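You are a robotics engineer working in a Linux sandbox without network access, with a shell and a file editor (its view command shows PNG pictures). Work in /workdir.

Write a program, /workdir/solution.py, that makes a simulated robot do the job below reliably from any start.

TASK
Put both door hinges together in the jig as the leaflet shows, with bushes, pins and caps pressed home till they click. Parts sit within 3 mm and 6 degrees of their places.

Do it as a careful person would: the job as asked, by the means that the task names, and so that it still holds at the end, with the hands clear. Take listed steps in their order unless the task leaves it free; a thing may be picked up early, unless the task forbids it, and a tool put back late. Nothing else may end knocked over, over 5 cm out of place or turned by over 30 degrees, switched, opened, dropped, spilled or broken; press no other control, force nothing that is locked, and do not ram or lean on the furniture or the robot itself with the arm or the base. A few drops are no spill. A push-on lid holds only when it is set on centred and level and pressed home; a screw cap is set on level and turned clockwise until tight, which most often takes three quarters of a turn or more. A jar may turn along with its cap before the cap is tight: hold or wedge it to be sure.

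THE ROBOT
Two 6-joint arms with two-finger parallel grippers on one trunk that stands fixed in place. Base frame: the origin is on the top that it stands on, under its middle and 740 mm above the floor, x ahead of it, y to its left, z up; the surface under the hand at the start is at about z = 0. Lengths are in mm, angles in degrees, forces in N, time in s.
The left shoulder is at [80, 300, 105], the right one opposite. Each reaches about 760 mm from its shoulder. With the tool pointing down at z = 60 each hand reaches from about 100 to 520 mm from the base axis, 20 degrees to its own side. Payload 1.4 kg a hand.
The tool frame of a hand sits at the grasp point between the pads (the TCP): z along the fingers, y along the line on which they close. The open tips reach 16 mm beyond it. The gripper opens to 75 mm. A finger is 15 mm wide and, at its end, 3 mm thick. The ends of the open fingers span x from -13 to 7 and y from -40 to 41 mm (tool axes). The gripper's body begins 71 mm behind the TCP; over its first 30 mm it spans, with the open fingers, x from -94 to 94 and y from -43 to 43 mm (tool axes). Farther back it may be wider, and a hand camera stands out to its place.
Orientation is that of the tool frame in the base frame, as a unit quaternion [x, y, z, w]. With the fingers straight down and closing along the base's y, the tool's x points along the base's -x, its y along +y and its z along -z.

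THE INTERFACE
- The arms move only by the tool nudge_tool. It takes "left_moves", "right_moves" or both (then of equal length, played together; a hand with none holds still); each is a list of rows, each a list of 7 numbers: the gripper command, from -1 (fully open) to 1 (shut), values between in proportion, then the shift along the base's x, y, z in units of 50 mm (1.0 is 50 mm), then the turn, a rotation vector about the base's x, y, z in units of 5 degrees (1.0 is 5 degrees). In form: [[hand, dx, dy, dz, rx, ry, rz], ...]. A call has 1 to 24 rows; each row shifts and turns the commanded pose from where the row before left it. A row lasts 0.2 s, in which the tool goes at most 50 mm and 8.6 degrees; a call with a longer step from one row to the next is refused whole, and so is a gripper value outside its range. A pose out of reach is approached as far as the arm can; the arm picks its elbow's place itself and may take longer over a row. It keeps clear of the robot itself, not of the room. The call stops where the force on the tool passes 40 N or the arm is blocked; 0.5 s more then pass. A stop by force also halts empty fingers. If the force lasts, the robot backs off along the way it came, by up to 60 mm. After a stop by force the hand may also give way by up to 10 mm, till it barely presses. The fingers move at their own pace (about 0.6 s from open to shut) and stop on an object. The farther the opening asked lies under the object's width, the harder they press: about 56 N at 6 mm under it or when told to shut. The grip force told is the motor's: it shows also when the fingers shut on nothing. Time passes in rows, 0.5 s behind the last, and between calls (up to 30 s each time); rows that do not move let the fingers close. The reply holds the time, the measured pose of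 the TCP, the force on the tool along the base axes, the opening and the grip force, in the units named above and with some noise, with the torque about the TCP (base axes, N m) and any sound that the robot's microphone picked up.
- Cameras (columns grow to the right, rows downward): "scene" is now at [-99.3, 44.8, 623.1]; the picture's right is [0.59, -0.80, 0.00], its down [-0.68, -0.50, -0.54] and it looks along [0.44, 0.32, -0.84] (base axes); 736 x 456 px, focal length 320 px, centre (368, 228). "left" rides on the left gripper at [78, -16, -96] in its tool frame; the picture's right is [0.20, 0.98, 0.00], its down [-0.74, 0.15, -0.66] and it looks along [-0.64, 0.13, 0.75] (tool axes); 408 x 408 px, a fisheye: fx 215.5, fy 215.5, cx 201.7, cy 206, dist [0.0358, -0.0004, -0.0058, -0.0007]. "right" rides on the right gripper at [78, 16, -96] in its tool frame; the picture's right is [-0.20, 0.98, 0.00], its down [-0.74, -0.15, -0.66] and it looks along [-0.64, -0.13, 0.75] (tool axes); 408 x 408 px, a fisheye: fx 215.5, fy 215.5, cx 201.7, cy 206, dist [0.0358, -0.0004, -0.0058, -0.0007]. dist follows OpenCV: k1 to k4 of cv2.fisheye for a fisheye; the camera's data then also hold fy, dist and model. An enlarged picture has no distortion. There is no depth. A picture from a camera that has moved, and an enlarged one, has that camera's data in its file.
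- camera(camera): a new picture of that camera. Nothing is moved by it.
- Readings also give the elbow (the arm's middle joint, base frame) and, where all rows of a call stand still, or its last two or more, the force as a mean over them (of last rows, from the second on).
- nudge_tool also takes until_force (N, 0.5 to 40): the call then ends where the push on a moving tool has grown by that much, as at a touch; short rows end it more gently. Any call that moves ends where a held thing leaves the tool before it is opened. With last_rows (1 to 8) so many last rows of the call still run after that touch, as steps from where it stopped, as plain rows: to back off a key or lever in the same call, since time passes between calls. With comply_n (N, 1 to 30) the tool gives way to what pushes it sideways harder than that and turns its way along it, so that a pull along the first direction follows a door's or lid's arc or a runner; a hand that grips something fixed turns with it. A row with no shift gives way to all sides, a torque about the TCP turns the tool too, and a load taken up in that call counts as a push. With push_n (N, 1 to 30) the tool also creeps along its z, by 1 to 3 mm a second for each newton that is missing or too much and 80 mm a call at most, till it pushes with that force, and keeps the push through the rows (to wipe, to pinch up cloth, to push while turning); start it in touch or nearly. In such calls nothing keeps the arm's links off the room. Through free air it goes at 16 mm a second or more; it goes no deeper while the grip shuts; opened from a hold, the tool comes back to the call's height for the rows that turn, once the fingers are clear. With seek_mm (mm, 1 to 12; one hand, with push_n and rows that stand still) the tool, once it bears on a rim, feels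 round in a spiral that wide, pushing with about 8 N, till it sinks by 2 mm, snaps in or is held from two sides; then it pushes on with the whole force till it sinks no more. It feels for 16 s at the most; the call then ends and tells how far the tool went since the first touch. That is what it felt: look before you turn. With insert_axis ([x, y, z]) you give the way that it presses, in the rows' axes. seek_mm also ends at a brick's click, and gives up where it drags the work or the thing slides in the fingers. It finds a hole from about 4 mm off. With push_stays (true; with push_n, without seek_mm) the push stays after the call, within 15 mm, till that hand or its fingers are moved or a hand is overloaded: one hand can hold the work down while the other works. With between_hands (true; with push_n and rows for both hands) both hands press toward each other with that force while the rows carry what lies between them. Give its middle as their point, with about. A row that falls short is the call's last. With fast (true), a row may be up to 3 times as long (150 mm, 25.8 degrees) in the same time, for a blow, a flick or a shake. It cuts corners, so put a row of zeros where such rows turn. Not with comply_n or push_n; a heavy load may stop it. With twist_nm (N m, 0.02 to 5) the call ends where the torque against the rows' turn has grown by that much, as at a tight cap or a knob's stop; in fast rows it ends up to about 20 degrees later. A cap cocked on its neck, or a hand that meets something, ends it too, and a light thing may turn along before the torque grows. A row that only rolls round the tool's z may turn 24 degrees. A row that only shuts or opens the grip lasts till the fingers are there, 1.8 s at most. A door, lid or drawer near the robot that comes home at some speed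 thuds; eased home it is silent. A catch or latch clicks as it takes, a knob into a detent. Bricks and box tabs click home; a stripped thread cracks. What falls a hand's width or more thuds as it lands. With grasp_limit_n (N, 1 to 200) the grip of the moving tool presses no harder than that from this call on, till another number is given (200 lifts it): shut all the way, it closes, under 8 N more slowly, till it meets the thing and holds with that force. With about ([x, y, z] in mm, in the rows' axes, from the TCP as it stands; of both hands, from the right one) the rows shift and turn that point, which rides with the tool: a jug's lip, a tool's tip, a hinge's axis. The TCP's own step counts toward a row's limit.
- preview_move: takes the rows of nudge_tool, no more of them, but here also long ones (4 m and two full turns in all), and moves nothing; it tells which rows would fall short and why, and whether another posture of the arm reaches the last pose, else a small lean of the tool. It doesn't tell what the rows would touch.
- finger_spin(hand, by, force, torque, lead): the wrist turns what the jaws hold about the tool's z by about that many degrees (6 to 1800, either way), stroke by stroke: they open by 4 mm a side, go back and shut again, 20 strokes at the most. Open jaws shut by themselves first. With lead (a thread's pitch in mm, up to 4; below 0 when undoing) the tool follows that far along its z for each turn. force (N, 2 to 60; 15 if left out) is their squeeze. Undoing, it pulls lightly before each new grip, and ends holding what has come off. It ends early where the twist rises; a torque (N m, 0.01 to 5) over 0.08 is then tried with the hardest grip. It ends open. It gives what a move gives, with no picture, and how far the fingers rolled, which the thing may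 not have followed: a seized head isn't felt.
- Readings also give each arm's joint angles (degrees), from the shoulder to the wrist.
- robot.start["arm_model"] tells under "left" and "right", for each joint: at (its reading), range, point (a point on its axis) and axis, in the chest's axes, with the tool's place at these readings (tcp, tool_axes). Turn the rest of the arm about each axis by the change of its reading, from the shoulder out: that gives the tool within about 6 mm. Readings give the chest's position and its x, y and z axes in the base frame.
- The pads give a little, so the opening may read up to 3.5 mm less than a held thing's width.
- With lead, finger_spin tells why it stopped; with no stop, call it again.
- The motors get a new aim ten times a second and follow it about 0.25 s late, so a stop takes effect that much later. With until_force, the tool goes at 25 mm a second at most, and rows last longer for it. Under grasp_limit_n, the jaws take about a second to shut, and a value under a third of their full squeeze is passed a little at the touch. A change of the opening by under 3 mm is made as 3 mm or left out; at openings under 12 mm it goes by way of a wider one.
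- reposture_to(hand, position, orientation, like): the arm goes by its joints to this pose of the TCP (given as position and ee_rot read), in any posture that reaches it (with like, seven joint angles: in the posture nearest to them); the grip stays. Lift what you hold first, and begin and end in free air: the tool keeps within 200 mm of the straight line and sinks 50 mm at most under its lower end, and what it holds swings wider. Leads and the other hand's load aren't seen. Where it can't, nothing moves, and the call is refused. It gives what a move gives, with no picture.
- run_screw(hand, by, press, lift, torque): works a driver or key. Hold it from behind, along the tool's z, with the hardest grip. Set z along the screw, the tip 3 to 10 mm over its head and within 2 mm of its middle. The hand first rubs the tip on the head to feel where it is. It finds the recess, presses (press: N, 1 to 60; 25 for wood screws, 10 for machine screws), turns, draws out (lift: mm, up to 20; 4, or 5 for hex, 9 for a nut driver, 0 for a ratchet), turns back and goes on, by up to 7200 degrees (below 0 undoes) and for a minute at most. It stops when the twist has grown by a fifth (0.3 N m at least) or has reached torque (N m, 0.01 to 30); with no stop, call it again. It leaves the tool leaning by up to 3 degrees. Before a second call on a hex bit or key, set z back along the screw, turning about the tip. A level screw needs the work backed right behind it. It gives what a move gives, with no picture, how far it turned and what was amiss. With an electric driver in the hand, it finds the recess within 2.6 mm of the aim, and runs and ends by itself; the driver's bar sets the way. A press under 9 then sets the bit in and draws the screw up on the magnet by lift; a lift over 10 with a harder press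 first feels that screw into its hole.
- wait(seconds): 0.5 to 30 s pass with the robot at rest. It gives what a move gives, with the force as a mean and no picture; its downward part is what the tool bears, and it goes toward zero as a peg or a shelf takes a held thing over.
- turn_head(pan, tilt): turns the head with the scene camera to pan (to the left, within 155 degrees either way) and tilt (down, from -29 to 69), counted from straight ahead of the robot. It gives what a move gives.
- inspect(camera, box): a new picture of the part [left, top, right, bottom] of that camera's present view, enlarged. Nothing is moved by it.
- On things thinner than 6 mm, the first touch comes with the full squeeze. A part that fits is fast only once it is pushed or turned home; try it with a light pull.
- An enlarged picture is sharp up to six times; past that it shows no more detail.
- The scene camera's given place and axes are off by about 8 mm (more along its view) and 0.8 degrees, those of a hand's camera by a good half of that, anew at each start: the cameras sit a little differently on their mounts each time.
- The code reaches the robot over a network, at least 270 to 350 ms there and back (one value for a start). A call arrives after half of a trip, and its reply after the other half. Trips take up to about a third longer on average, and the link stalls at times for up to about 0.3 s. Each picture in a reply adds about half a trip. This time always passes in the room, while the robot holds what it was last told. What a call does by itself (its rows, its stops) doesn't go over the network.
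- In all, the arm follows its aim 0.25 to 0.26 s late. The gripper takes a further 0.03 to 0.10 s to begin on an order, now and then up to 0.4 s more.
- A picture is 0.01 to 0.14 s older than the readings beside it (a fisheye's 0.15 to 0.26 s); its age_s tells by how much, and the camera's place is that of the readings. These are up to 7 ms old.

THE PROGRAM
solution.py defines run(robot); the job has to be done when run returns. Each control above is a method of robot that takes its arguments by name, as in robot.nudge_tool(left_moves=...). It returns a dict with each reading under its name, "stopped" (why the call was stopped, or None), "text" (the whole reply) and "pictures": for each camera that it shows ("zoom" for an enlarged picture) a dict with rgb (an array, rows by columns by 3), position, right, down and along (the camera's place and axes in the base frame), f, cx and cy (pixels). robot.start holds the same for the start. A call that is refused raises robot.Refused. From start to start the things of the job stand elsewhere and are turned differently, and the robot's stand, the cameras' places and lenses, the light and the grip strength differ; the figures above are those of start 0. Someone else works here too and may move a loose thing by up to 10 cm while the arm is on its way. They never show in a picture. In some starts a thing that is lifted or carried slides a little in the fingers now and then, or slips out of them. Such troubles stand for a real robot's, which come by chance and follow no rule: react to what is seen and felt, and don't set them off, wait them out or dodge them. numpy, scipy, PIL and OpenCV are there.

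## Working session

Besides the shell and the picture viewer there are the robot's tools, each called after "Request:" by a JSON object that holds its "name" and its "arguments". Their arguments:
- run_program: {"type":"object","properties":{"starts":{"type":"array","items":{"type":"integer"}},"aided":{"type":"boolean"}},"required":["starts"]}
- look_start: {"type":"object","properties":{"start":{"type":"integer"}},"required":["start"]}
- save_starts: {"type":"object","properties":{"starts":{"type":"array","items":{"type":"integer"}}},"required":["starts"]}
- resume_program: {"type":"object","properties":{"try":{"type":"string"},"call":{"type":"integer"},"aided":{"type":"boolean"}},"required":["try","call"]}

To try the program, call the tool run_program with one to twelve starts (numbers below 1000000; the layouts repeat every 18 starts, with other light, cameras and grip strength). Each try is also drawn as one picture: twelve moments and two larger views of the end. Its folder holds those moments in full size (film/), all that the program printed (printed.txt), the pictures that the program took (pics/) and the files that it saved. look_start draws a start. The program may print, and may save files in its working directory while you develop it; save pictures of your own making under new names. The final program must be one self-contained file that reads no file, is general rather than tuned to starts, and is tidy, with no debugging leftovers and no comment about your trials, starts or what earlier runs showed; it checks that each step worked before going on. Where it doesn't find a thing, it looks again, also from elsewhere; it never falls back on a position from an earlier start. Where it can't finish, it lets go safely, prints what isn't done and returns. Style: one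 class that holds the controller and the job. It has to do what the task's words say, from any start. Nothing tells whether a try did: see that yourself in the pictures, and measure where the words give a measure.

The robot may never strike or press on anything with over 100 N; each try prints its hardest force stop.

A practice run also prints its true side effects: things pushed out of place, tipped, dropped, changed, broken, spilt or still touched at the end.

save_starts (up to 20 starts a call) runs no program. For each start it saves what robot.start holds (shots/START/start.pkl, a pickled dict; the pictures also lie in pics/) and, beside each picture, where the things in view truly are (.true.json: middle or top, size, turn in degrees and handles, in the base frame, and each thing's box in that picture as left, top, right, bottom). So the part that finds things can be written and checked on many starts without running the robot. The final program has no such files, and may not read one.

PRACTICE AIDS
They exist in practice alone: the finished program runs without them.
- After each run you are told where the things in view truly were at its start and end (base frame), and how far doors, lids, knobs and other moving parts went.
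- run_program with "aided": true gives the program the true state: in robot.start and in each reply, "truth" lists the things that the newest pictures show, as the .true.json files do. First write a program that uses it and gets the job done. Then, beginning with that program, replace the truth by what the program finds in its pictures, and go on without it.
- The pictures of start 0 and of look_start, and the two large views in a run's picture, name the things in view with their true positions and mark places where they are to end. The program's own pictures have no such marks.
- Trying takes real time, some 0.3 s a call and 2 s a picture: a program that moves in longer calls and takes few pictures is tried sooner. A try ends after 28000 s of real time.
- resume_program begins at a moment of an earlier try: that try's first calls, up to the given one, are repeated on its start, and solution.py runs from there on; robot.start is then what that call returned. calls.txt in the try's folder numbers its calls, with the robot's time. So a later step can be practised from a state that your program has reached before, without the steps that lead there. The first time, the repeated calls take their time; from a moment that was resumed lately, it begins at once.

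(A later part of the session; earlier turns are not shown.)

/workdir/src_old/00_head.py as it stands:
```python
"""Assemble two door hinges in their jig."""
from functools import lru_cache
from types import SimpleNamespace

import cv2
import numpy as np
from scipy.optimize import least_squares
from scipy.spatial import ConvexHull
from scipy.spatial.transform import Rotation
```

```bash
cd /workdir; cat src/00_head.py src/10_maths.py src/15_arm.py
```

```text
"""Assemble two door hinges in their jig."""
import re
from contextlib import suppress
from functools import lru_cache
from types import SimpleNamespace

import cv2
import numpy as np
from scipy.spatial import ConvexHull
from scipy.spatial.distance import cdist
from scipy.spatial.transform import Rotation
# ------------------------------------------------------------------ geometry
X, Y, Z = np.eye(3)


def rot(v):
    """Rotation matrix of a rotation vector in degrees."""
    return cv2.Rodrigues(np.radians(np.asarray(v, float)))[0]


def rotvec(R):
    return np.degrees(Rotation.from_matrix(R[:3, :3]).as_rotvec())


def frame(p=(0, 0, 0), R=None):
    T = np.eye(4)
    T[:3, 3] = p
    if R is not None:
        T[:3, :3] = R
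    return T


def flat(x, y, z=0.0, yaw=0.0):
    return frame((x, y, z), rot(Z * yaw))


def inv(T):
    return frame(-T[:3, :3].T @ T[:3, 3], T[:3, :3].T)


def apply(T, P):
    return np.asarray(P, float) @ T[:3, :3].T + T[:3, 3]


def shifted(T, d):
    return frame(T[:3, 3] + d, T[:3, :3])


def yaw_of(T):
    return np.degrees(np.arctan2(T[1, 0] - T[0, 1], T[0, 0] + T[1, 1]))


def tilt_of(T):
    return np.degrees(np.arccos(np.clip(T[2, 2], -1, 1)))


def twist(T):
    """A small displacement as six numbers: shift in mm, turn in degrees."""
    return np.r_[T[:3, 3], rotvec(T)]


def screw(d):
    return frame(d[:3], rot(d[3:]))


def carry(T):
    """The matrix that takes a small displacement from the axes of T into those that T is given in."""
    R = T[:3, :3]
    return np.block([[R, np.radians(np.cross(T[:3, 3], R.T).T)], [0 * R, R]])


def norm(v, axis=-1):
    return np.linalg.norm(v, axis=axis)


def unit(v):
    v = np.asarray(v, float)
    return v / (norm(v)[..., None] + 1e-12)
# ------------------------------------------------------------------- the arm
SIDE = {"left": 1, "right": -1}
OTHER = {"left": "right", "right": "left"}
DOWN4 = np.diag([-1.0, 1.0, -1.0, 1.0])
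DOWN = np.diag([-1.0, 1.0, -1.0])
FLANGE = frame((166.3, 0, -44), [[0, 0, 1], [0, 1, 0], [-1, 0, 0]])
LINKS = [((0, 0, 0), 2), ((20, 0, 0), 1), ((0, 0, 264), 1), ((245, 0, 60), 1), ((74, 0, 0), 2), ((0, 0, 0), 0)]
MOUNT = {"left": screw(np.array([78.1, -16.2, -95.5, -34.34, -27.95, 74.72])),
         "right": screw(np.array([78.1, 16.1, -96.2, -29.50, -36.25, 96.81]))}
FRICTION = np.array([0.20, 0.45, 0.48, 0.40, 0.44, 0.40])  # degrees by which a moving joint trails its aim
PLAY = np.array([0.16, 0.04, 0.02, 0.05, 0.08, 0.03])  # degrees by which a link trails its motor
SLACK = np.array([0.10, 0.08, 0.10, 0.20, 0.25, 0.15])  # joint errors that change from posture to posture
STIFFNESS = np.array([80, 80, 80, 40, 10, 10])  # of the joints, in N m per radian
JOINT_WEIGHT = np.array([1, 1, 1, 0.7, 0.5, 0.3])  # how much a degree of each joint moves the arm
POLE = ((0, 0, 0), (-166, 0, 600), 19)  # a rod: its two ends and its radius
MAST = [POLE, ((0, 0, -20), (0, 0, 13), 60), ((41, 0, 0), (-174, 0, 600), 20)]


def foot(hand):
    return np.array([60.0, 300.0 * SIDE[hand], 105.0])


def chain(hand, joints):
    """The frames of the six links and of the tool, for one posture or for many."""
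    angles = np.radians(joints)
    T, frames = frame(foot(hand)), []
    for k, (offset, axis) in enumerate(LINKS):
        step = np.tile(frame(offset), angles.shape[:-1] + (1, 1))
        i, j = (axis + 1) % 3, (axis + 2) % 3
        step[..., i, i] = step[..., j, j] = np.cos(angles[..., k])
        step[..., j, i] = np.sin(angles[..., k])
        step[..., i, j] = -step[..., j, i]
        T = T @ step
        frames.append(T)
    return frames + [T @ FLANGE]


def forward(hand, joints):
    return chain(hand, joints)[-1]


def backward(hand, tool):
    """The joint angles for one tool pose or for many; beyond its reach the elbow comes out past its stop."""
    wrist = tool @ inv(FLANGE)
    x, y, z = np.moveaxis(wrist[..., :3, 3] - foot(hand), -1, 0)
    turn = np.arctan2(y, x)
    c, s = np.cos(turn)[..., None], np.sin(turn)[..., None]
    out, across = c * wrist[..., 0, :] + s * wrist[..., 1, :], c * wrist[..., 1, :] - s * wrist[..., 0, :]
    pitch = np.arctan2(-wrist[..., 2, 0], out[..., 0])
    r, z = np.hypot(x, y) - 20 - 74 * np.cos(pitch), z + 74 * np.sin(pitch)
    cosine = (264 ** 2 + r * r + z * z - 245 ** 2 - 60 ** 2) / (2 * 264 * np.hypot(r, z))
    upper = np.arctan2(r, z) - np.arccos(np.clip(cosine, -1, 1))
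    lower = np.arctan2(60, 245) - np.arctan2(z - 264 * np.cos(upper), r - 264 * np.sin(upper))
    return np.degrees(np.stack([turn, upper, np.where(cosine < 0.995, lower - upper, -3), pitch - lower,
                                np.arcsin(np.clip(across[..., 0], -1, 1)), np.arctan2(-across[..., 2], across[..., 1])], -1))


def joint_room(hand, joints):
    """How many degrees the joints have left before the nearest stop."""
    low = [-173 if hand == "left" else -148, -88, -88, -88, -88, -118]
    high = [148 if hand == "left" else 173, 118, 85, 88, 88, 118]
    return np.minimum(joints - low, high - joints).min(-1)


def joint_axes(frames):
    """What one degree of each joint does to the tool, as displacements in the base frame."""
    return np.array([carry(T)[:, 3 + axis] for T, (_, axis) in zip(frames, LINKS)]).T


def wrist_sag(hand, joints):
    """How far the hand's weight bends the wrist joints, in degrees."""
    frames = chain(hand, joints)
    weight = apply(frames[5], (45, 0, -10))
    return np.array([give * np.cross(weight - T[:3, 3], -Z) @ T[:3, axis]
                     for give, T, (_, axis) in zip((0, 0, 0, 0.008, 0.011, 0), frames, LINKS)])


def yielding(hand, joints, force):
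    """By how many degrees the joints' aims must lead for the fingertips to exert the force."""
    frames = chain(hand, joints)
    tip = apply(frames[-1], (0, 0, 12))
    return np.degrees([np.cross(tip - T[:3, 3], force) @ T[:3, axis] / 1000 for T, (_, axis) in zip(frames, LINKS)] / STIFFNESS)


def pointing(yaw=0.0, pitch=0.0):
    """Tool axes: fingers down, turned by yaw, their tips swung away from the camera by pitch."""
    return rot(Z * yaw) @ rot(-Y * pitch) @ DOWN


def arm_balls(hand, opening):
    """Balls that cover an arm, as rows of link, x, y, z, radius."""
    w = opening / 2
    finger = [(0, 1, 12, 7), (6, 7, -29, 5), (-15, 4, -3, 6), (-37, 7, -18, 7), (-56, 9, -42, 10), (1, 13, -65, 15),
              (-40, 13, -68, 16), (-79, 15, -73, 21)]
    return np.array([(6, x, s * (y + w), z, r) for x, y, z, r in finger for s in (-1, 1)]
                    + [(6, x, s * 33, -86, 15) for x in (-7, -40, -70) for s in (-1, 1)]
                    + [(6, -44, 0, -125, 32), (6, 86, -19.5 * SIDE[hand], -112, 15), (6, 40, -10 * SIDE[hand], -118, 6),
                       (4, 0, 0, 40, 38), (3, 0, 0, 0, 38), (3, 54, 0, 0, 34)]
                    + [(2, x, 0, 60, 30) for x in (50, 100, 150, 200)] + [(2, 0, 0, 0, 44), (2, 10, 0, 45, 40)]
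                    + [(1, 0, 0, z, 34) for z in (0, 55, 110, 165, 215)] + [(0, 0, 0, z, 40) for z in (-90, -45)], float)


def place_balls(frames, balls):
    T = np.stack(frames, -3)[..., balls[:, 0].astype(int), :, :]
    return (T[..., :3, :3] @ balls[:, 1:4, None])[..., 0] + T[..., :3, 3]


def rod_distance(P, a, b):
    """The distances of points from the line between a and b."""
    d = np.subtract(b, a)
    t = np.clip(((P - a) * d).sum(-1) / (d * d).sum(-1), 0, 1)
    return norm(P - a - t[..., None] * d)


def own_room(hand, joints, opening):
    """How many mm the arm keeps from its own base and upper arm, and from the head's mast."""
    frames, balls = chain(hand, joints), arm_balls(hand, opening)
    P, radius = place_balls(frames, balls), balls[:, 4]
    room = np.min([(rod_distance(P, a, b) - r - radius).min(-1) for a, b, r in MAST], axis=0)
    low = balls[:, 0] == 6
    for link, a, b, r in ((0, (0, 0, -105), (0, 0, -35), 39), (0, (25, -10, 5), (25, 10, 5), 41.5),
                          (1, (-17, 0, 0), (-17, 0, 264), 55.5)):
        a, b = (frames[link][..., None, :3, :] @ np.r_[end, 1] for end in (a, b))
        room = np.minimum(room, (rod_distance(P[..., low, :], a, b) - r - radius[low]).min(-1))
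    return room
```

```bash
cd /workdir; cat src/20_shapes.py src/25_models.py
```

```text
# -------------------------------------------------------------------- shapes
def solid(points, look, radius=0.0, spacing=2.5):
    """A convex piece: its bounding planes and points along its edges."""
    points = np.asarray(points, float)
    hull = ConvexHull(points)
    normals = hull.equations[:, :3]
    rows = []
    for i, (corners, others) in enumerate(zip(hull.simplices, hull.neighbors)):
        for k, j in enumerate(others):
            if j < i or normals[i] @ normals[j] > 0.99999:
                continue
            a, b = points[np.delete(corners, k)]
            length = norm(b - a)
            count = max(1, int(length / spacing))
            rows += [np.r_[a + (b - a) * (n + 0.5) / count, (b - a) / length, normals[i], normals[j], radius]
                     for n in range(count)]
    planes = np.unique(hull.equations.round(6), axis=0)
    return SimpleNamespace(planes=planes, edges=np.array(rows), look=look, points=points)


def slab(outline, z0, z1, look, radius=0.0, spacing=2.5):
    return solid([(x, y, z) for x, y in outline for z in (z0, z1)], look, radius, spacing)


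def block(xs, ys, zs, look, radius=0.0, spacing=2.5):
    return slab([(x, y) for x in xs for y in ys], *zs, look, radius, spacing)


def turned(profile, look, radius=0.0, at=(0, 0), spacing=1.5):
    """A convex body of revolution about z, from its (r, z) profile."""
    a = np.arange(36) * np.pi / 18
    return solid([(at[0] + 1.002 * r * np.cos(t), at[1] + 1.002 * r * np.sin(t), z) for r, z in profile for t in a],
                 look, radius, spacing)


def rim(centre, r, normal, look):
    """The rim of a hole in a face with the given outward normal."""
    u = unit(np.cross(normal, [0.6, 0.8, 0.0] if normal[2] else Z))
    v = np.cross(normal, u)
    a = np.linspace(0, 2 * np.pi, int(4 * r), endpoint=False)
    rows = [np.r_[np.add(centre, r * (np.cos(t) * u + np.sin(t) * v)), np.cos(t) * v - np.sin(t) * u, normal, normal, -1]
            for t in a]
    return SimpleNamespace(planes=None, edges=np.array(rows), look=look, points=np.array([centre], float))


def shape(pieces):
    """Join pieces that touch; edges that lie flush with or inside another piece drop out."""
    solids = [p for p in pieces if p.planes is not None]
    rows = np.vstack([p.edges for p in pieces])
    looks = np.concatenate([[p.look] * len(p.edges) for p in pieces])
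    P, T, A, B, radius = rows[:, :3], rows[:, 3:6], rows[:, 6:9], rows[:, 9:12], rows[:, 12]
    owner = np.concatenate([[n] * len(p.edges) for n, p in enumerate(pieces)])
    filled = np.zeros((3, len(P)), bool)
    for n, piece in enumerate(pieces):
        if piece.planes is not None:
            for k, (a, b) in enumerate(((1, -1), (-1, 1), (1, 1))):
                Q = P + 0.3 * unit(a * A + b * B)
                filled[k] |= (owner != n) & ((Q @ piece.planes[:, :3].T + piece.planes[:, 3]).max(1) < -0.01)
    hole = radius < 0
    sharp = (A * B).sum(1) < 0.85
    count = filled.sum(0)
    keep = hole | (count == 0) | (sharp & (count == 2) & filled[2])
    radius = np.where(hole | (count > 0), 0, radius)
    points = np.vstack([p.points for p in pieces])
    low, high = points.min(0), points.max(0)
    dots = P[keep][np.unique(np.round(P[keep] / 3), axis=0, return_index=True)[1]]
    return SimpleNamespace(solids=solids, P=P[keep], T=T[keep], A=A[keep], B=B[keep], radius=radius[keep],
                           hole=hole[keep], sharp=(sharp | hole)[keep], inner=(count > 0)[keep] & ~hole[keep],
                           look=looks[keep], low=low, high=high, middle=(low + high) / 2, size=norm(high - low), dots=dots)


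def group(base, others):
    """One shape of a base and of other shapes that stand at given places on it."""
    members = [(base, np.zeros(3))] + others
    joined = {key: np.concatenate([getattr(model, key) for model, _ in members])
              for key in ("T", "A", "B", "radius", "hole", "sharp", "inner", "look")}
    solids = [SimpleNamespace(planes=piece.planes - np.outer(piece.planes[:, :3] @ place, (0, 0, 0, 1)), look=piece.look)
              for model, place in members for piece in model.solids]
    return SimpleNamespace(**{**vars(base), **joined, "solids": solids, "P": np.vstack([model.P + place for model, place in members])})


def crossed(solids, P, D, margin):
    """Which of the segments from P to P + D pass through one of the solids, grown by the margin."""
    hit = np.zeros(len(P), bool)
    for piece in solids:
        a = P @ piece.planes[:, :3].T + (piece.planes[:, 3] - margin)
        b = D @ piece.planes[:, :3].T
        t = -a / np.where(np.abs(b) < 1e-9, 1e-9, b)
        hit |= np.where(b < -1e-9, t, 0).max(1).clip(0) < np.where(b < -1e-9, 1, t).min(1).clip(None, 1)
    return hit
# ------------------------------------------------------- the parts' own shapes
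STATIONS = (-60.0, 60.0)
PLATE_TOP, PAD_TOP, BOARD_TOP = 12.0, 18.0, 22.0


def jig_shape():
    pieces = [block((-124.1, 124.1), (-88.8, 89.7), (0, PLATE_TOP), "steel", 1.0, 8)]
    for x in STATIONS:
        pieces += [block((x - 37.8, x + 37.8), (30, 76.9), (PLATE_TOP + 1.2, PAD_TOP), "yellow"),
                   block((x - 37.1, x + 37.1), (68.0, 76.5), (PAD_TOP, 35.5), "yellow", 0.3)]
        for s in (-1, 1):
            pieces += [block((x + s * 9.1, x + s * 37.1), (52.0, 60.3), (PAD_TOP, 35.5), "yellow", 0.3),
                       block((x + s * 15.8, x + s * 22.7), (-54.3, 30), (PLATE_TOP + 1.2, PAD_TOP), "yellow", 0.3)]
    return shape(pieces)


def body_shape():
    return shape([turned([(12.9, 0), (12.9, 30)], "steel", 0.3), block((-8, 8), (9, 45.9), (0, 29.7), "steel", 0.8),
                  block((-29.1, 29.1), (45.9, 52), (0, 44.1), "steel"), rim((0, 0, 30), 8.2, Z, "steel")]
                 + [rim((x, y, 31.3), 4.45, n, "steel") for x in (-19.4, 19.4) for y, n in ((45.9, -Y), (52, Y))])


def fork_shape():
    lug = [(s * (7.2 + 7.8 * np.cos(a)), 6.2 + 7.8 * np.sin(a)) for s in (-1, 1) for a in np.linspace(0, np.pi / 2, 5)]
    lug += [(-15, -45.3), (15, -45.3)]
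    return shape([slab(lug, 0, 4.9, "dark", 0.5), slab(lug, 39.1, 44, "dark", 0.5),
                  block((-15, 15), (-50, -45.3), (0, 44), "dark", 0.5),
                  turned([(4, 44), (4, 64.4), (3.4, 65)], "steel", at=(0, -28.1), spacing=2.0)]
                 + [block((s * 15, s * 29), (-50, -45.3), (8.3, 44), "dark", 0.5) for s in (-1, 1)]
                 + [rim((0, 0, z), 6.1, Z, "dark") for z in (4.9, 44)]
                 + [rim((x, y, 26.4), 4.4, n, "dark") for x in (-21, 21) for y, n in ((-50, -Y), (-45.3, Y))])


def leaflet_shape():
    """The sheet alone gives the outline; the prop behind it only takes up room."""
    sheet, prop = ([(x, y, z) for x in (-210, 210) for y, z in side] for side in (((-96, 0), (-95, 0), (38, 265)), ((-90, 0), (96, 0), (38, 255))))
    model = shape([solid(sheet, "paper", 0, 8)])
    model.solids.append(solid(prop, "steel"))
    model.high[1] = 96
    return model


HOUSING = [block((-94, 22), (-60, 60), (-100, -70), "dark")]


@lru_cache(maxsize=None)
def finger_shape(opening):
    sections = [(15.0, (-7.8, 6.2), (-0.55, 1.85)), (-12.9, (-31.7, 7.2), (0.55, 6.5)), (-51.0, (-64.3, 8.5), (2.0, 21.6))]
    pieces = []
    for s in (-1, 1):
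        tip, knee, root = ([(x, s * (opening / 2 + y), z) for x in xs for y in ys] for z, xs, ys in sections)
        pieces += [solid(tip + knee, "dark", 0.6, 1.0), solid(knee + root, "dark", 0.6, 6.0)]
    model = shape(pieces)
    model.sharp[:] = False
    model.solids += HOUSING
    return model


SHAPES = {
    "jig": jig_shape(),
    "board": shape([block((-105, 105), (-75, 75), (0, BOARD_TOP), "steel", 1.0, 6)]),
    "leaflet": leaflet_shape(),
    "body": body_shape(),
    "fork": fork_shape(),
    "bush": shape([turned([(6.65, 0), (6.95, 0.3), (6.95, 26.2)], "brass"), turned([(10.92, 26.2), (10.92, 28.4)], "brass", 0.3),
                   rim((0, 0, 28.4), 6.0, Z, "brass")]),
    "pin": shape([turned([(4.0, 0), (5.0, 1.5), (5.0, 43.5)], "steel"),
                  turned([(8.85, 43.5), (8.85, 52.5), (7.4, 54)], "steel")]),
    "roller": shape([turned([(11.9, 0), (11.9, 12.1)], "blue", 0.4), rim((0, 0, 12.1), 5.05, Z, "blue")]),
    "cap": shape([turned([(7.9, 0), (8.0, 11.8)], "red", 0.3)]),
}


FEET = shape([turned([(58, 0), (58, 14)], "steel", spacing=20)]
             + [block((22, 98), (y - 102, y + 102), (0, 3), "steel", 0, 50) for y in (-300, 300)]
             + [turned([(44, 0), (44, 70)], "dark", at=(60, y), spacing=20) for y in (-300, 300)])


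def kind_of(name):
    return name.split()[0]


def corners(low, high):
    return np.array([(x, y, z) for x in (low[0], high[0]) for y in (low[1], high[1]) for z in (low[2], high[2])], float)


def gap_to(model, P, within):
    """How far points in the model's frame lie outside its box or, within that distance of the box, outside its pieces."""
    gap = norm(np.maximum(np.maximum(model.low - P, P - model.high), 0))
    near = gap < within
    if near.any():
        gaps = [(P[near] @ piece.planes[:, :3].T + piece.planes[:, 3]).max(1) for piece in model.solids]
        gap[near] = np.maximum(np.min(gaps, axis=0), np.where(gap[near] > 0, gap[near], -np.inf))
    return gap


def finger_gap(P, opening, spare=0.0):
    """How far points in the tool frame lie outside the fingers, whose outsides are grown by spare."""
    x, y, back = P[..., 0], np.abs(P[..., 1]) - opening / 2, 16 - P[..., 2]
    outside = np.maximum(np.maximum(0.96 * (y - 2.6 - 0.3 * back), x - 6.3 - 0.035 * back), -0.7 * (x + 7.5 + 1.03 * back))
    return np.maximum(np.maximum(outside - spare, -y), np.maximum(-back, back - 75))


def finger_tips(opening):
    return np.array([(6, x, s * (opening / 2 + y), 16, 0) for x in (-7.5, 6.3) for y in (0, 2.6) for s in (-1, 1)])


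@lru_cache(maxsize=None)
def rests(kind):
    """The poses in which the part can lie on a level top with its middle over the origin, the upright one first."""
    points = np.vstack([piece.points for piece in SHAPES[kind].solids])
    middle = SHAPES[kind].dots.mean(0) * (0, kind not in ROUND, 1)
    planes = np.unique(ConvexHull(points).equations.round(4), axis=0)
    heights = -planes[:, :3] @ middle - planes[:, 3]
    stable = ((middle + heights[:, None] * planes[:, :3]) @ planes[:, :3].T + planes[:, 3]).max(1) < 0.05
    poses = {}
    for normal, height in sorted(zip(planes[stable, :3], heights[stable]), key=lambda face: face[0][2]):
        if kind in ROUND:
            normal = np.array([norm(normal[:2]), 0, normal[2]])
        R = rot(unit(np.cross(normal, -Z) + 1e-6 * Y) * np.degrees(np.arccos(np.clip(-normal[2], -1, 1))))
        poses.setdefault(tuple(np.round(normal * 4)), frame(height * Z - R @ middle, R))
    return list(poses.values())


# Where a part is pinched: the point between the pads, the line they close on (None: any line across a round part),
# the part's width there, and how much less such a grip is liked.
PINCHES = {
    "body": [((0, 29, 23), 0, 16, 0), ((0, 22, 24), 0, 16, 1), ((0, 35, 26.5), 0, 16, 2), ((0, 49, 38.5), 90, 6.1, 4),
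             ((0, 0, 20), None, 25.8, 8)],
    "fork": [((0, -24, 39), 0, 30, 0), ((0, -17, 39), 0, 30, 1), ((0, -28.1, 55), None, 8, 8)],
    "bush": [((0, 0, 27.3), None, 22, 0)],
    "pin": [((0, 0, 51), None, 18, 0)],
    "roller": [((0, 0, 9), None, 24, 0)],
    "cap": [((0, 0, 8.5), None, 16, 0)],
}
PAD = np.array([-1.5, 0, 9.0])  # that point in the tool frame
ROUND = ("bush", "pin", "roller", "cap")
LOOKS = {"jig": "yellow", "bush": "brass", "roller": "blue", "cap": "red"}
BOARD = {"cap": (-75, BOARD_TOP), "roller": (-25, BOARD_TOP), "bush": (25, BOARD_TOP), "pin": (75, 5)}  # x and z of its places
WEIGHTS = {"body": 2.8, "fork": 1.8, "pin": 0.45, "bush": 0.15}  # N
FLOOR = 72.0  # what the arms carry about stays above this height


@lru_cache(maxsize=None)
def grips_of(kind, steep):
    """All the ways to hold a part: tool poses in its frame, with the width, a dislike and the family of each.

    Grips of one family differ only by a turn about a round part's axis."""
    rows, model = [], SHAPES[kind]
    for point, line, width, dislike in PINCHES[kind]:
        for pitch in range(-180, 180, 10) if steep else range(-35, 41, 5):
            family = len(rows)
            for yaw in range(0, 360, 15) if line is None else (line + 90, line - 90):
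                R = pointing(yaw, pitch)
                grip = frame(point - R @ PAD, R)
                if finger_gap(apply(inv(grip), model.dots), width + 5, 1.5).min() > 1.5:
                    rows.append((grip, width, dislike + min((pitch / 10) ** 2, 20), family if kind in ROUND else len(rows)))
    pose, width, dislike, family = map(np.array, zip(*rows))
    return SimpleNamespace(pose=pose, width=width, dislike=dislike, family=family)


def step_of(host, seat, hover, entry, stops, give, proud=0.0, rest=0.0, tips=0.0):
    return SimpleNamespace(host=host, seat=np.array(seat), hover=hover, entry=entry, stops=stops, give=give, proud=proud, rest=rest, tips=tips)


# The leaflet's steps, in their order. A part's seat is given in the frame of its host. From the hover height over the seat
# the part comes down to where it enters and is fed in by way of the stops (y, z), aiming past each by give. One that
# snaps in may stand proud by so much before it is pressed with the fingertips that far apart.
STEPS = {
    "body": step_of("jig", (0, 15.2, PAD_TOP), 42, 17.5, [(0, 14), (0, 0)], 2.5),
    "bush": step_of("body", (0, 0, 3.8), 46, 26.2, [(0, 23), (0, 10)], 2.0, 8, 1.2, 14),
    "fork": step_of("jig", (0, 15.2, PLATE_TOP), 50, 6, [(-32, 0), (-16, 0), (0, 0)], 2.5),
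    "pin": step_of("fork", (0, 0, 0.5), 64, 43.5, [(0, 40), (0, 34), (0, 27)], 3.0, 30, 25),
    "roller": step_of("fork", (0, -28.1, 44), 34, 21, [(0, 18), (0, 4)], 2.0),
    "cap": step_of("fork", (0, -28.1, 56), 24, 9, [(0, 7.5)], 3.0, 9, 5),
}
PARTS = [f"{kind} {station}" for kind in STEPS for station in (0, 1)]
```

```bash
cd /workdir; cat src/30_vision.py src/40_core.py
```

```text
# -------------------------------------------------------------------- vision
FAR, CELL = 1e5, 5.0
GRID = np.stack(np.meshgrid(np.arange(-450, 800, CELL), np.arange(-950, 950, CELL), 0, indexing="ij"), -1)[:, :, 0]
GLOBE = unit(np.random.default_rng(0).normal(size=(80, 3)))


def ramp(v, low, high):
    return np.clip((v - low) / (high - low), 0, 1)


def likeness(rgb, look):
    """How much each pixel looks like the material, from 0 to 1."""
    r, g, b = np.moveaxis(np.asarray(rgb, np.float32), -1, 0)
    top = np.maximum(np.maximum(r, g), b) + 6
    if look in ("yellow", "brass"):
        low = 0.25 if look == "yellow" else 0.12
        return ramp((np.minimum(r, 1.25 * g) - b) / top, low, 2 * low) * ramp((r - g) / top, -0.25, -0.1)
    if look == "blue":
        return ramp((b - r) / top, 0.2, 0.4) * ramp((b - g) / top, 0.05, 0.15)
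    if look == "red":
        return ramp((r - np.maximum(g, b)) / top, 0.2, 0.4)
    if look == "bench":
        return ramp((g - r) / top, 0.1, 0.22) * ramp((g - b) / top, -0.02, 0.04)
    if look == "paper":
        return ramp(r, 70, 100) * ramp((r - g) / top, -0.15, -0.05)
    if look == "dark":
        return (1 - ramp(top, 130, 190)) * (1 - ramp(top - np.minimum(np.minimum(r, g), b), 24, 40))
    return np.ones_like(r)


COLOURED = ("yellow", "brass", "blue", "red", "paper")


def white_balance(rgb):
    """Gains that give the green bench the same tint in every camera."""
    r, g, b = np.float32(rgb).reshape(-1, 3).T
    bench = (g > 1.1 * r) & (g > 0.97 * b) & (g > 40)
    if bench.mean() < 0.02:
        return np.ones(3, np.float32)
    return np.float32([0.68 / np.median(r[bench] / g[bench]), 1, 0.87 / np.median(b[bench] / g[bench])])


def view_of(rgb, f, centre, depth):
    """A picture ready for measuring. depth tells how far away the robot is where it shows."""
    return SimpleNamespace(rgb=rgb, tone=16 * np.sqrt(rgb), f=f, centre=centre, depth=depth, maps={})


def shrunk(view, scale):
    rgb, depth = (cv2.resize(image, None, fx=scale, fy=scale, interpolation=way)
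                  for image, way in ((view.rgb, cv2.INTER_AREA), (view.depth, cv2.INTER_NEAREST)))
    return view_of(cv2.GaussianBlur(rgb, (0, 0), 0.5), view.f * scale, (view.centre + 0.5) * scale - 0.5, depth)


def project(view, P):
    return view.centre + view.f * P[..., :2] / np.maximum(P[..., 2:], 1.0)


def outline(view, model, pose, others=()):
    """The model's edge points that the camera sees, with the picture's normals there.

    pose is the model's frame in the camera's; others are (model, pose) pairs that may hide it."""
    eye = inv(pose)[:3, 3]
    ray = unit(eye - model.P)
    a, b = (ray * model.A).sum(1), (ray * model.B).sum(1)
    border = (a * b < 0) & ~model.inner
    uv = project(view, apply(pose, model.P))
    keep = (border | (model.sharp & (np.maximum(a, b) > 0.08))) & (apply(pose, model.P)[:, 2] > 20)
    keep &= (uv > 3).all(1) & (uv < np.array(view.rgb.shape[1::-1]) - 4).all(1)
    i = np.flatnonzero(keep)
    i = i[view.depth[uv[i, 1].astype(int), uv[i, 0].astype(int)] > apply(pose, model.P[i])[:, 2]]
    i = i[~crossed(model.solids, model.P[i], eye - model.P[i], -0.15)]
    for other, at in others:
        to_other = inv(at) @ pose
        P = apply(to_other, model.P[i])
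        i = i[~crossed(other.solids, P, inv(at)[:3, 3] - P, 0.8)]
    P, T, A, B, ray, border = model.P[i], model.T[i], model.A[i], model.B[i], ray[i], border[i]
    out = unit(np.cross(T, ray))
    out *= np.where((out * (A + B)).sum(1) < 0, -1, 1)[:, None]
    bulge = np.where(border[:, None], out, unit(A + B))
    P = P + model.radius[i, None] * (bulge - (A + B) / (1 + (A * B).sum(1))[:, None])
    uv = project(view, apply(pose, P))
    along = unit(project(view, apply(pose, P + 0.1 * T)) - uv)
    normal = along[:, ::-1] * [1, -1]
    normal *= np.sign(((project(view, apply(pose, P + 0.1 * out)) - uv) * normal).sum(1) + 1e-12)[:, None]
    look = model.look[i]
    alone = np.zeros(len(i), bool)
    for name in set(look) & set(COLOURED):
        k = np.flatnonzero((look == name) & ~model.hole[i])
        Q = model.P[i[k]] + 0.6 * out[k]
        alone[k] = ~crossed([s for s in model.solids if s.look == name], Q + 60 * ray[k], -260 * ray[k], 0)
    weight = np.where(alone, 1.0, np.where(border, 0.8, np.where(model.inner[i], 0.35, 0.55)))
    return SimpleNamespace(P=P, uv=uv, normal=normal, look=look, alone=alone, hole=model.hole[i], weight=weight)


def edge_peaks(view, line, reach, count=3):
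    """For each outline point, the strongest steps of colour along its normal: offsets in pixels and strengths."""
    steps = np.arange(-reach - 3, reach + 3.1, 0.5)
    at = line.uv[:, None] + steps[:, None] * line.normal[:, None]
    tone = 0
    for k in (-1.5, 0, 1.5):
        q = (at + k * line.normal[:, None, ::-1] * [1, -1]).astype(np.float32)
        tone = tone + cv2.remap(view.tone, q[..., 0], q[..., 1], cv2.INTER_LINEAR, borderMode=cv2.BORDER_REPLICATE) / 3
    slope = norm(tone[:, 2:] - tone[:, :-2])
    left, mid, right = slope[:, 3:-5], slope[:, 4:-4], slope[:, 5:-3]
    strength = np.where((mid >= left) & (mid > right), mid.clip(1.0) - 1.0, 0)
    strength = strength / (strength + 8)
    for name in set(line.look):
        k = (line.look == name) & ~line.hole
        like = likeness((tone[k] / 16) ** 2, name)
        inside, outside = like[:, :-10], like[:, 10:]
        if name in COLOURED:
            inside = inside * np.where(line.alone[k, None], (inside - outside).clip(0) ** 0.5, outside)
        strength[k] *= 0.03 + 0.97 * inside
    offset = steps[5:-5] + 0.25 * (left - right) / np.minimum(left - 2 * mid + right, -1e-6) * (strength > 0)
    best = np.argsort(-strength, axis=1)[:, :count]
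    return np.take_along_axis(offset, best, 1), np.take_along_axis(strength, best, 1)


def refine(view, model, pose, prior, sigma, others=(), reaches=(8, 4, 2)):
    """Pull the model onto the picture's edges. sigma says how far it may lie from the prior, in its own axes.

    Returns the pose, the share of the outline found, and the information that the picture gave."""
    inverse = np.diag(1 / np.asarray(sigma, float) ** 2) if np.ndim(sigma) == 1 else np.linalg.inv(sigma)
    found, support, information = 0.0, 0.0, np.zeros((6, 6))
    for reach in reaches:
        line = outline(view, model, pose, others)
        if len(line.P) < 8:
            return SimpleNamespace(pose=pose, found=0.0, support=0.0, information=np.zeros((6, 6)), count=0)
        offset, strength = edge_peaks(view, line, reach)
        trust = line.weight * min(1.0, 60 / len(line.P)) ** 0.5
        for spread in np.linspace(0.7, 0.3, 4) * reach:
            C = apply(pose, line.P)
            miss = offset - ((project(view, C) - line.uv) * line.normal).sum(1)[:, None]
            vote = strength * np.exp(-0.5 * (miss / spread) ** 2)
            error = (vote * miss).sum(1) / (vote.sum(1) + 1e-9)
            w = trust * vote.max(1) / max(0.35, 0.3 * spread) ** 2
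            g = np.c_[line.normal, -(line.normal * C[:, :2]).sum(1) / C[:, 2]] * (view.f / C[:, 2:]) @ pose[:3, :3]
            J = np.c_[g, np.radians(np.cross(line.P, g))]
            information = (J.T * w) @ J
            pull = inverse @ twist(inv(prior) @ pose)
            pose = pose @ screw(np.linalg.solve(information + inverse, J.T @ (w * error) - pull))
        hit = (np.minimum(strength / 0.3, 1) * np.exp(-0.5 * (miss / 0.8) ** 2)).max(1)
        found = (hit @ line.weight) / line.weight.sum()
        support = (hit * strength.max(1) ** 0.5) @ line.weight
    return SimpleNamespace(pose=pose, found=found, support=support, information=information, count=len(line.P))


def edge_maps(view, look):
    """Half-size maps of edge strength for eight directions."""
    if look not in view.maps:
        image = 120 * likeness(view.rgb, look)[..., None] if look in COLOURED else view.tone
        image = cv2.resize(image, None, fx=0.5, fy=0.5, interpolation=cv2.INTER_AREA)
        gx, gy = (np.atleast_3d(cv2.Sobel(image, -1, *d)) / 8 for d in ((1, 0), (0, 1)))
        size = [norm(gx * np.cos(a) + gy * np.sin(a)) for a in np.arange(8) * np.pi / 8]
        maps = [(size[k] - size[k - 4]) / (size[k] + 5) for k in range(8)]
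        view.maps[look] = [cv2.GaussianBlur(np.maximum(m, 0.4 * m).astype(np.float32), (0, 0), 1.3) for m in maps]
    return view.maps[look]


def slide(view, model, pose, reach, others=()):
    """Shift the model across the picture, by up to reach mm, to where its outline fits best."""
    line = outline(view, model, pose, others)
    if len(line.P) < 8:
        return 0.0, pose
    depth = apply(pose, line.P)[:, 2].mean()
    n = int(np.clip(reach * view.f / depth / 2, 2, 110))
    use = np.flatnonzero(line.alone | ((line.weight > 0.4) & ~np.isin(line.look, COLOURED)))
    use = use[::len(use) // 200 + 1]
    looks = np.where(line.alone, line.look, "any")[use]
    maps = {look: [np.pad(m, n + 2) for m in edge_maps(view, look)] for look in set(looks)}
    turn = np.round(np.arctan2(line.normal[:, 1], line.normal[:, 0]) * 8 / np.pi).astype(int) % 8
    total = np.zeros((2 * n + 1, 2 * n + 1), np.float32)
    for (u, v), k, look in zip(np.round(line.uv[use] / 2 - 0.25).astype(int) + 2, turn[use], looks):
        total += maps[look][k][v:v + 2 * n + 1, u:u + 2 * n + 1]
    grid = np.arange(-n, n + 1) / n
    total *= 1 - 0.15 * (grid[:, None] ** 2 + grid ** 2)
    v, u = np.unravel_index(total.argmax(), total.shape)
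    return total[v, u] / (len(use) + 20), shifted(pose, np.array([u - n, v - n, 0]) * 2 * depth / view.f)


def locate(view, model, prior, sigma, others=(), tries=8, keep=3):
    """Find the model near the prior: slide it from a number of guesses, then refine the best of them."""
    spread = np.diag(np.asarray(sigma, float) ** 2) if np.ndim(sigma) == 1 else sigma
    reach = 2.5 * np.sqrt(np.diag(spread)[:3].max())
    rng = np.random.default_rng(0)
    guesses = []
    for k in range(tries):
        pose = prior @ screw((k > 0) * rng.multivariate_normal(np.zeros(6), spread))
        was, now = apply(prior, model.middle), apply(pose, model.middle)
        guesses.append(slide(view, model, shifted(pose, was * now[2] / was[2] - now), reach, others))
    guesses.sort(key=lambda guess: -guess[0])
    fits = [refine(view, model, pose, prior, spread, others) for pose in [prior] + [g[1] for g in guesses[:keep]]]
    inverse = np.linalg.inv(spread)

    def merit(fit):
        d = twist(inv(prior) @ fit.pose)
        return fit.support * np.exp(-0.006 * d @ inverse @ d)

    best = max(fits, key=merit)
    return refine(view, model, best.pose, prior, spread, others, reaches=(3, 2))


def search(view, camera, model, poses, reach, others=(), lean=1.0):
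    """The best fit of the model among level poses, each of which may be off by the reach. Poses are in the base frame."""
    eye, distance = camera[:3, 3], norm(apply(poses[0], model.middle) - camera[:3, 3])
    small = shrunk(view, min(1.0, 130 * distance / model.size / view.f))
    guesses = []
    for pose in poses:
        score, moved = slide(small, model, inv(camera) @ pose, reach, others)
        was, ray = apply(pose, model.middle), apply(camera @ moved, model.middle) - eye
        guesses.append((score, shifted(pose, eye + ray * (was[2] - eye[2]) / ray[2] - was)))
    guesses.sort(key=lambda guess: -guess[0])
    fits = []
    for _, pose in guesses[:5 + len(poses) // 30]:
        A = carry(inv(pose) @ frame(apply(pose, model.middle)))
        spread = A @ np.diag(np.array([reach, reach, 0.015 * distance, lean, lean, 10]) ** 2) @ A.T
        prior = inv(camera) @ pose
        fit = refine(small, model, prior, prior, spread, others, (6, 4, 2))
        fits.append(refine(view, model, fit.pose, prior, spread, others, (5, 3, 2)))
    return max(fits, key=lambda fit: fit.support * fit.found)
class HingeAssembly:
    """Keeps a running estimate of the robot and the parts, moves the arms, and works through the leaflet."""

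    def __init__(self, robot):
        self.robot = robot
        self.state = robot.start
        self.nodes = {}
        self.cov = np.zeros((0, 0))
        self.head = self.read_pose(robot.start["pictures"]["scene"])
        self.declare("scene camera", "head", np.eye(4), (5, 5, 8, 0.6, 0.6, 0.6))
        self.gains = {camera: white_balance(picture["rgb"]) for camera, picture in robot.start["pictures"].items()}
        self.arms = {}
        for hand in SIDE:
            tool = self.reading(hand)
            joints = backward(hand, tool)
            self.arms[hand] = SimpleNamespace(aim=tool, joints=joints, lag=np.zeros(6), bias=np.zeros(6), opening=75.0, load=None,
                                              width=0.0, rest=joints, parked=True, known=False, barred=[], steady=FAR)
            self.declare(hand + " offsets", None, np.zeros(6), (1.2, 0.8, 1.2, 2.5, 2.5, 3.0))
            self.declare(hand + " slack", None, np.zeros(6), SLACK)
            self.declare(hand + " camera", hand, MOUNT[hand], (4, 4, 4, 0.35, 0.35, 0.35))
        self.wall = self.active = None
        self.bench = np.zeros(GRID.shape[:2], np.float32)
        self.clicks = 0
        self.done = []

    # ---------------------------------------------------------- the estimate
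    def declare(self, name, parent, value, sigma):
        """Start the estimate of a pose in its parent's frame (or of six joint errors) afresh."""
        if name not in self.nodes:
            self.nodes[name] = SimpleNamespace(slot=slice(len(self.cov), len(self.cov) + 6), misses=0, upset=False, clicks=0)
            self.cov = np.pad(self.cov, (0, 6))
        node = self.nodes[name]
        node.parent, node.value, node.lost = parent, value, False
        self.cov[node.slot] = self.cov[:, node.slot] = 0
        self.loosen(name, sigma)

    def loosen(self, name, sigma, about=None):
        """Add doubt along a pose's own axes, or along those of a frame given in its parent's."""
        node = self.nodes[name]
        A = np.eye(6) if about is None else carry(inv(node.value) @ about)
        self.cov[node.slot, node.slot] += A @ (np.diag(np.square(sigma)) if np.ndim(sigma) == 1 else sigma) @ A.T

    def joint_errors(self, hand, joints):
        return self.nodes[hand + " offsets"].value + self.nodes[hand + " slack"].value + wrist_sag(hand, joints)

    def true_joints(self, hand):
        arm = self.arms[hand]
        return arm.joints + self.joint_errors(hand, arm.joints) - arm.lag

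    def trace(self, name):
        """The pose in the base frame, and how it depends on everything that is estimated."""
        J = np.zeros((6, len(self.cov)))
        if name in (None, "head"):
            return (self.head if name else np.eye(4)), J
        if name in SIDE:
            frames = chain(name, self.true_joints(name))
            J[:, self.nodes[name + " offsets"].slot] = J[:, self.nodes[name + " slack"].slot] = joint_axes(frames)
            return frames[-1], J
        node = self.nodes[name]
        T, J = self.trace(node.parent)
        T = T @ node.value
        J[:, node.slot] += carry(T)
        return T, J

    def pose(self, name, within=None):
        return inv(self.trace(within)[0]) @ self.trace(name)[0]

    def relation(self, name, within):
        (T, J), (W, K) = self.trace(name), self.trace(within)
        return inv(W) @ T, carry(inv(T)) @ (J - K)

    def learn(self, J, spread, step, information):
        """Pass a correction of one relative pose on to everything that it depends on."""
        gain = self.cov @ J.T @ np.linalg.inv(spread)
        self.cov -= gain @ (spread - np.linalg.inv(np.linalg.inv(spread) + information)) @ gain.T
        self.cov = (self.cov + self.cov.T) / 2
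        change = gain @ step
        for node in self.nodes.values():
            node.value = node.value + change[node.slot] if node.value.ndim == 1 else node.value @ screw(change[node.slot])

    def assume(self, name, within, pose, sigma, point=(0, 0, 0)):
        """Learn that the thing has this pose within another, to sigma along the other's axes at a point of the thing."""
        now, J = self.relation(name, within)
        spread = J @ self.cov @ J.T + 1e-4 * np.eye(6)
        A = carry(inv(frame(apply(now, point))) @ now)
        information = A.T @ np.diag(1 / np.square(sigma, dtype=float)) @ A
        self.learn(J, spread, np.linalg.solve(np.linalg.inv(spread) + information, information @ twist(inv(now) @ pose)), information)

    def hand_over(self, name, parent):
        """From now on the thing moves with another parent."""
        node = self.nodes[name]
        node.value, J = self.relation(name, parent)
        node.parent = parent
        A = np.eye(len(self.cov))
        A[node.slot] = J
        self.cov = A @ self.cov @ A.T

    def is_lost(self, name):
        return name in self.nodes and (self.nodes[name].lost or self.is_lost(self.nodes[name].parent))

    def things(self):
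        return [name for name in self.nodes if kind_of(name) in SHAPES and not self.is_lost(name)]

    def model(self, name):
        if name in SIDE:
            return finger_shape(round(2 * self.state[name + "_gripper_width"]) / 2)
        return SHAPES[kind_of(name)]

    def middle(self, name):
        return apply(self.pose(name), self.model(name).middle)

    def bounds(self, name, margin=0.0):
        model = self.model(name)
        low, high = ((-25, model.low[1] + 12, -20), (10, model.high[1] - 12, 16)) if name in SIDE else (model.low, model.high)
        return apply(self.pose(name), corners(np.subtract(low, margin), np.add(high, margin)))

    def trail(self, *what):
        pass
```

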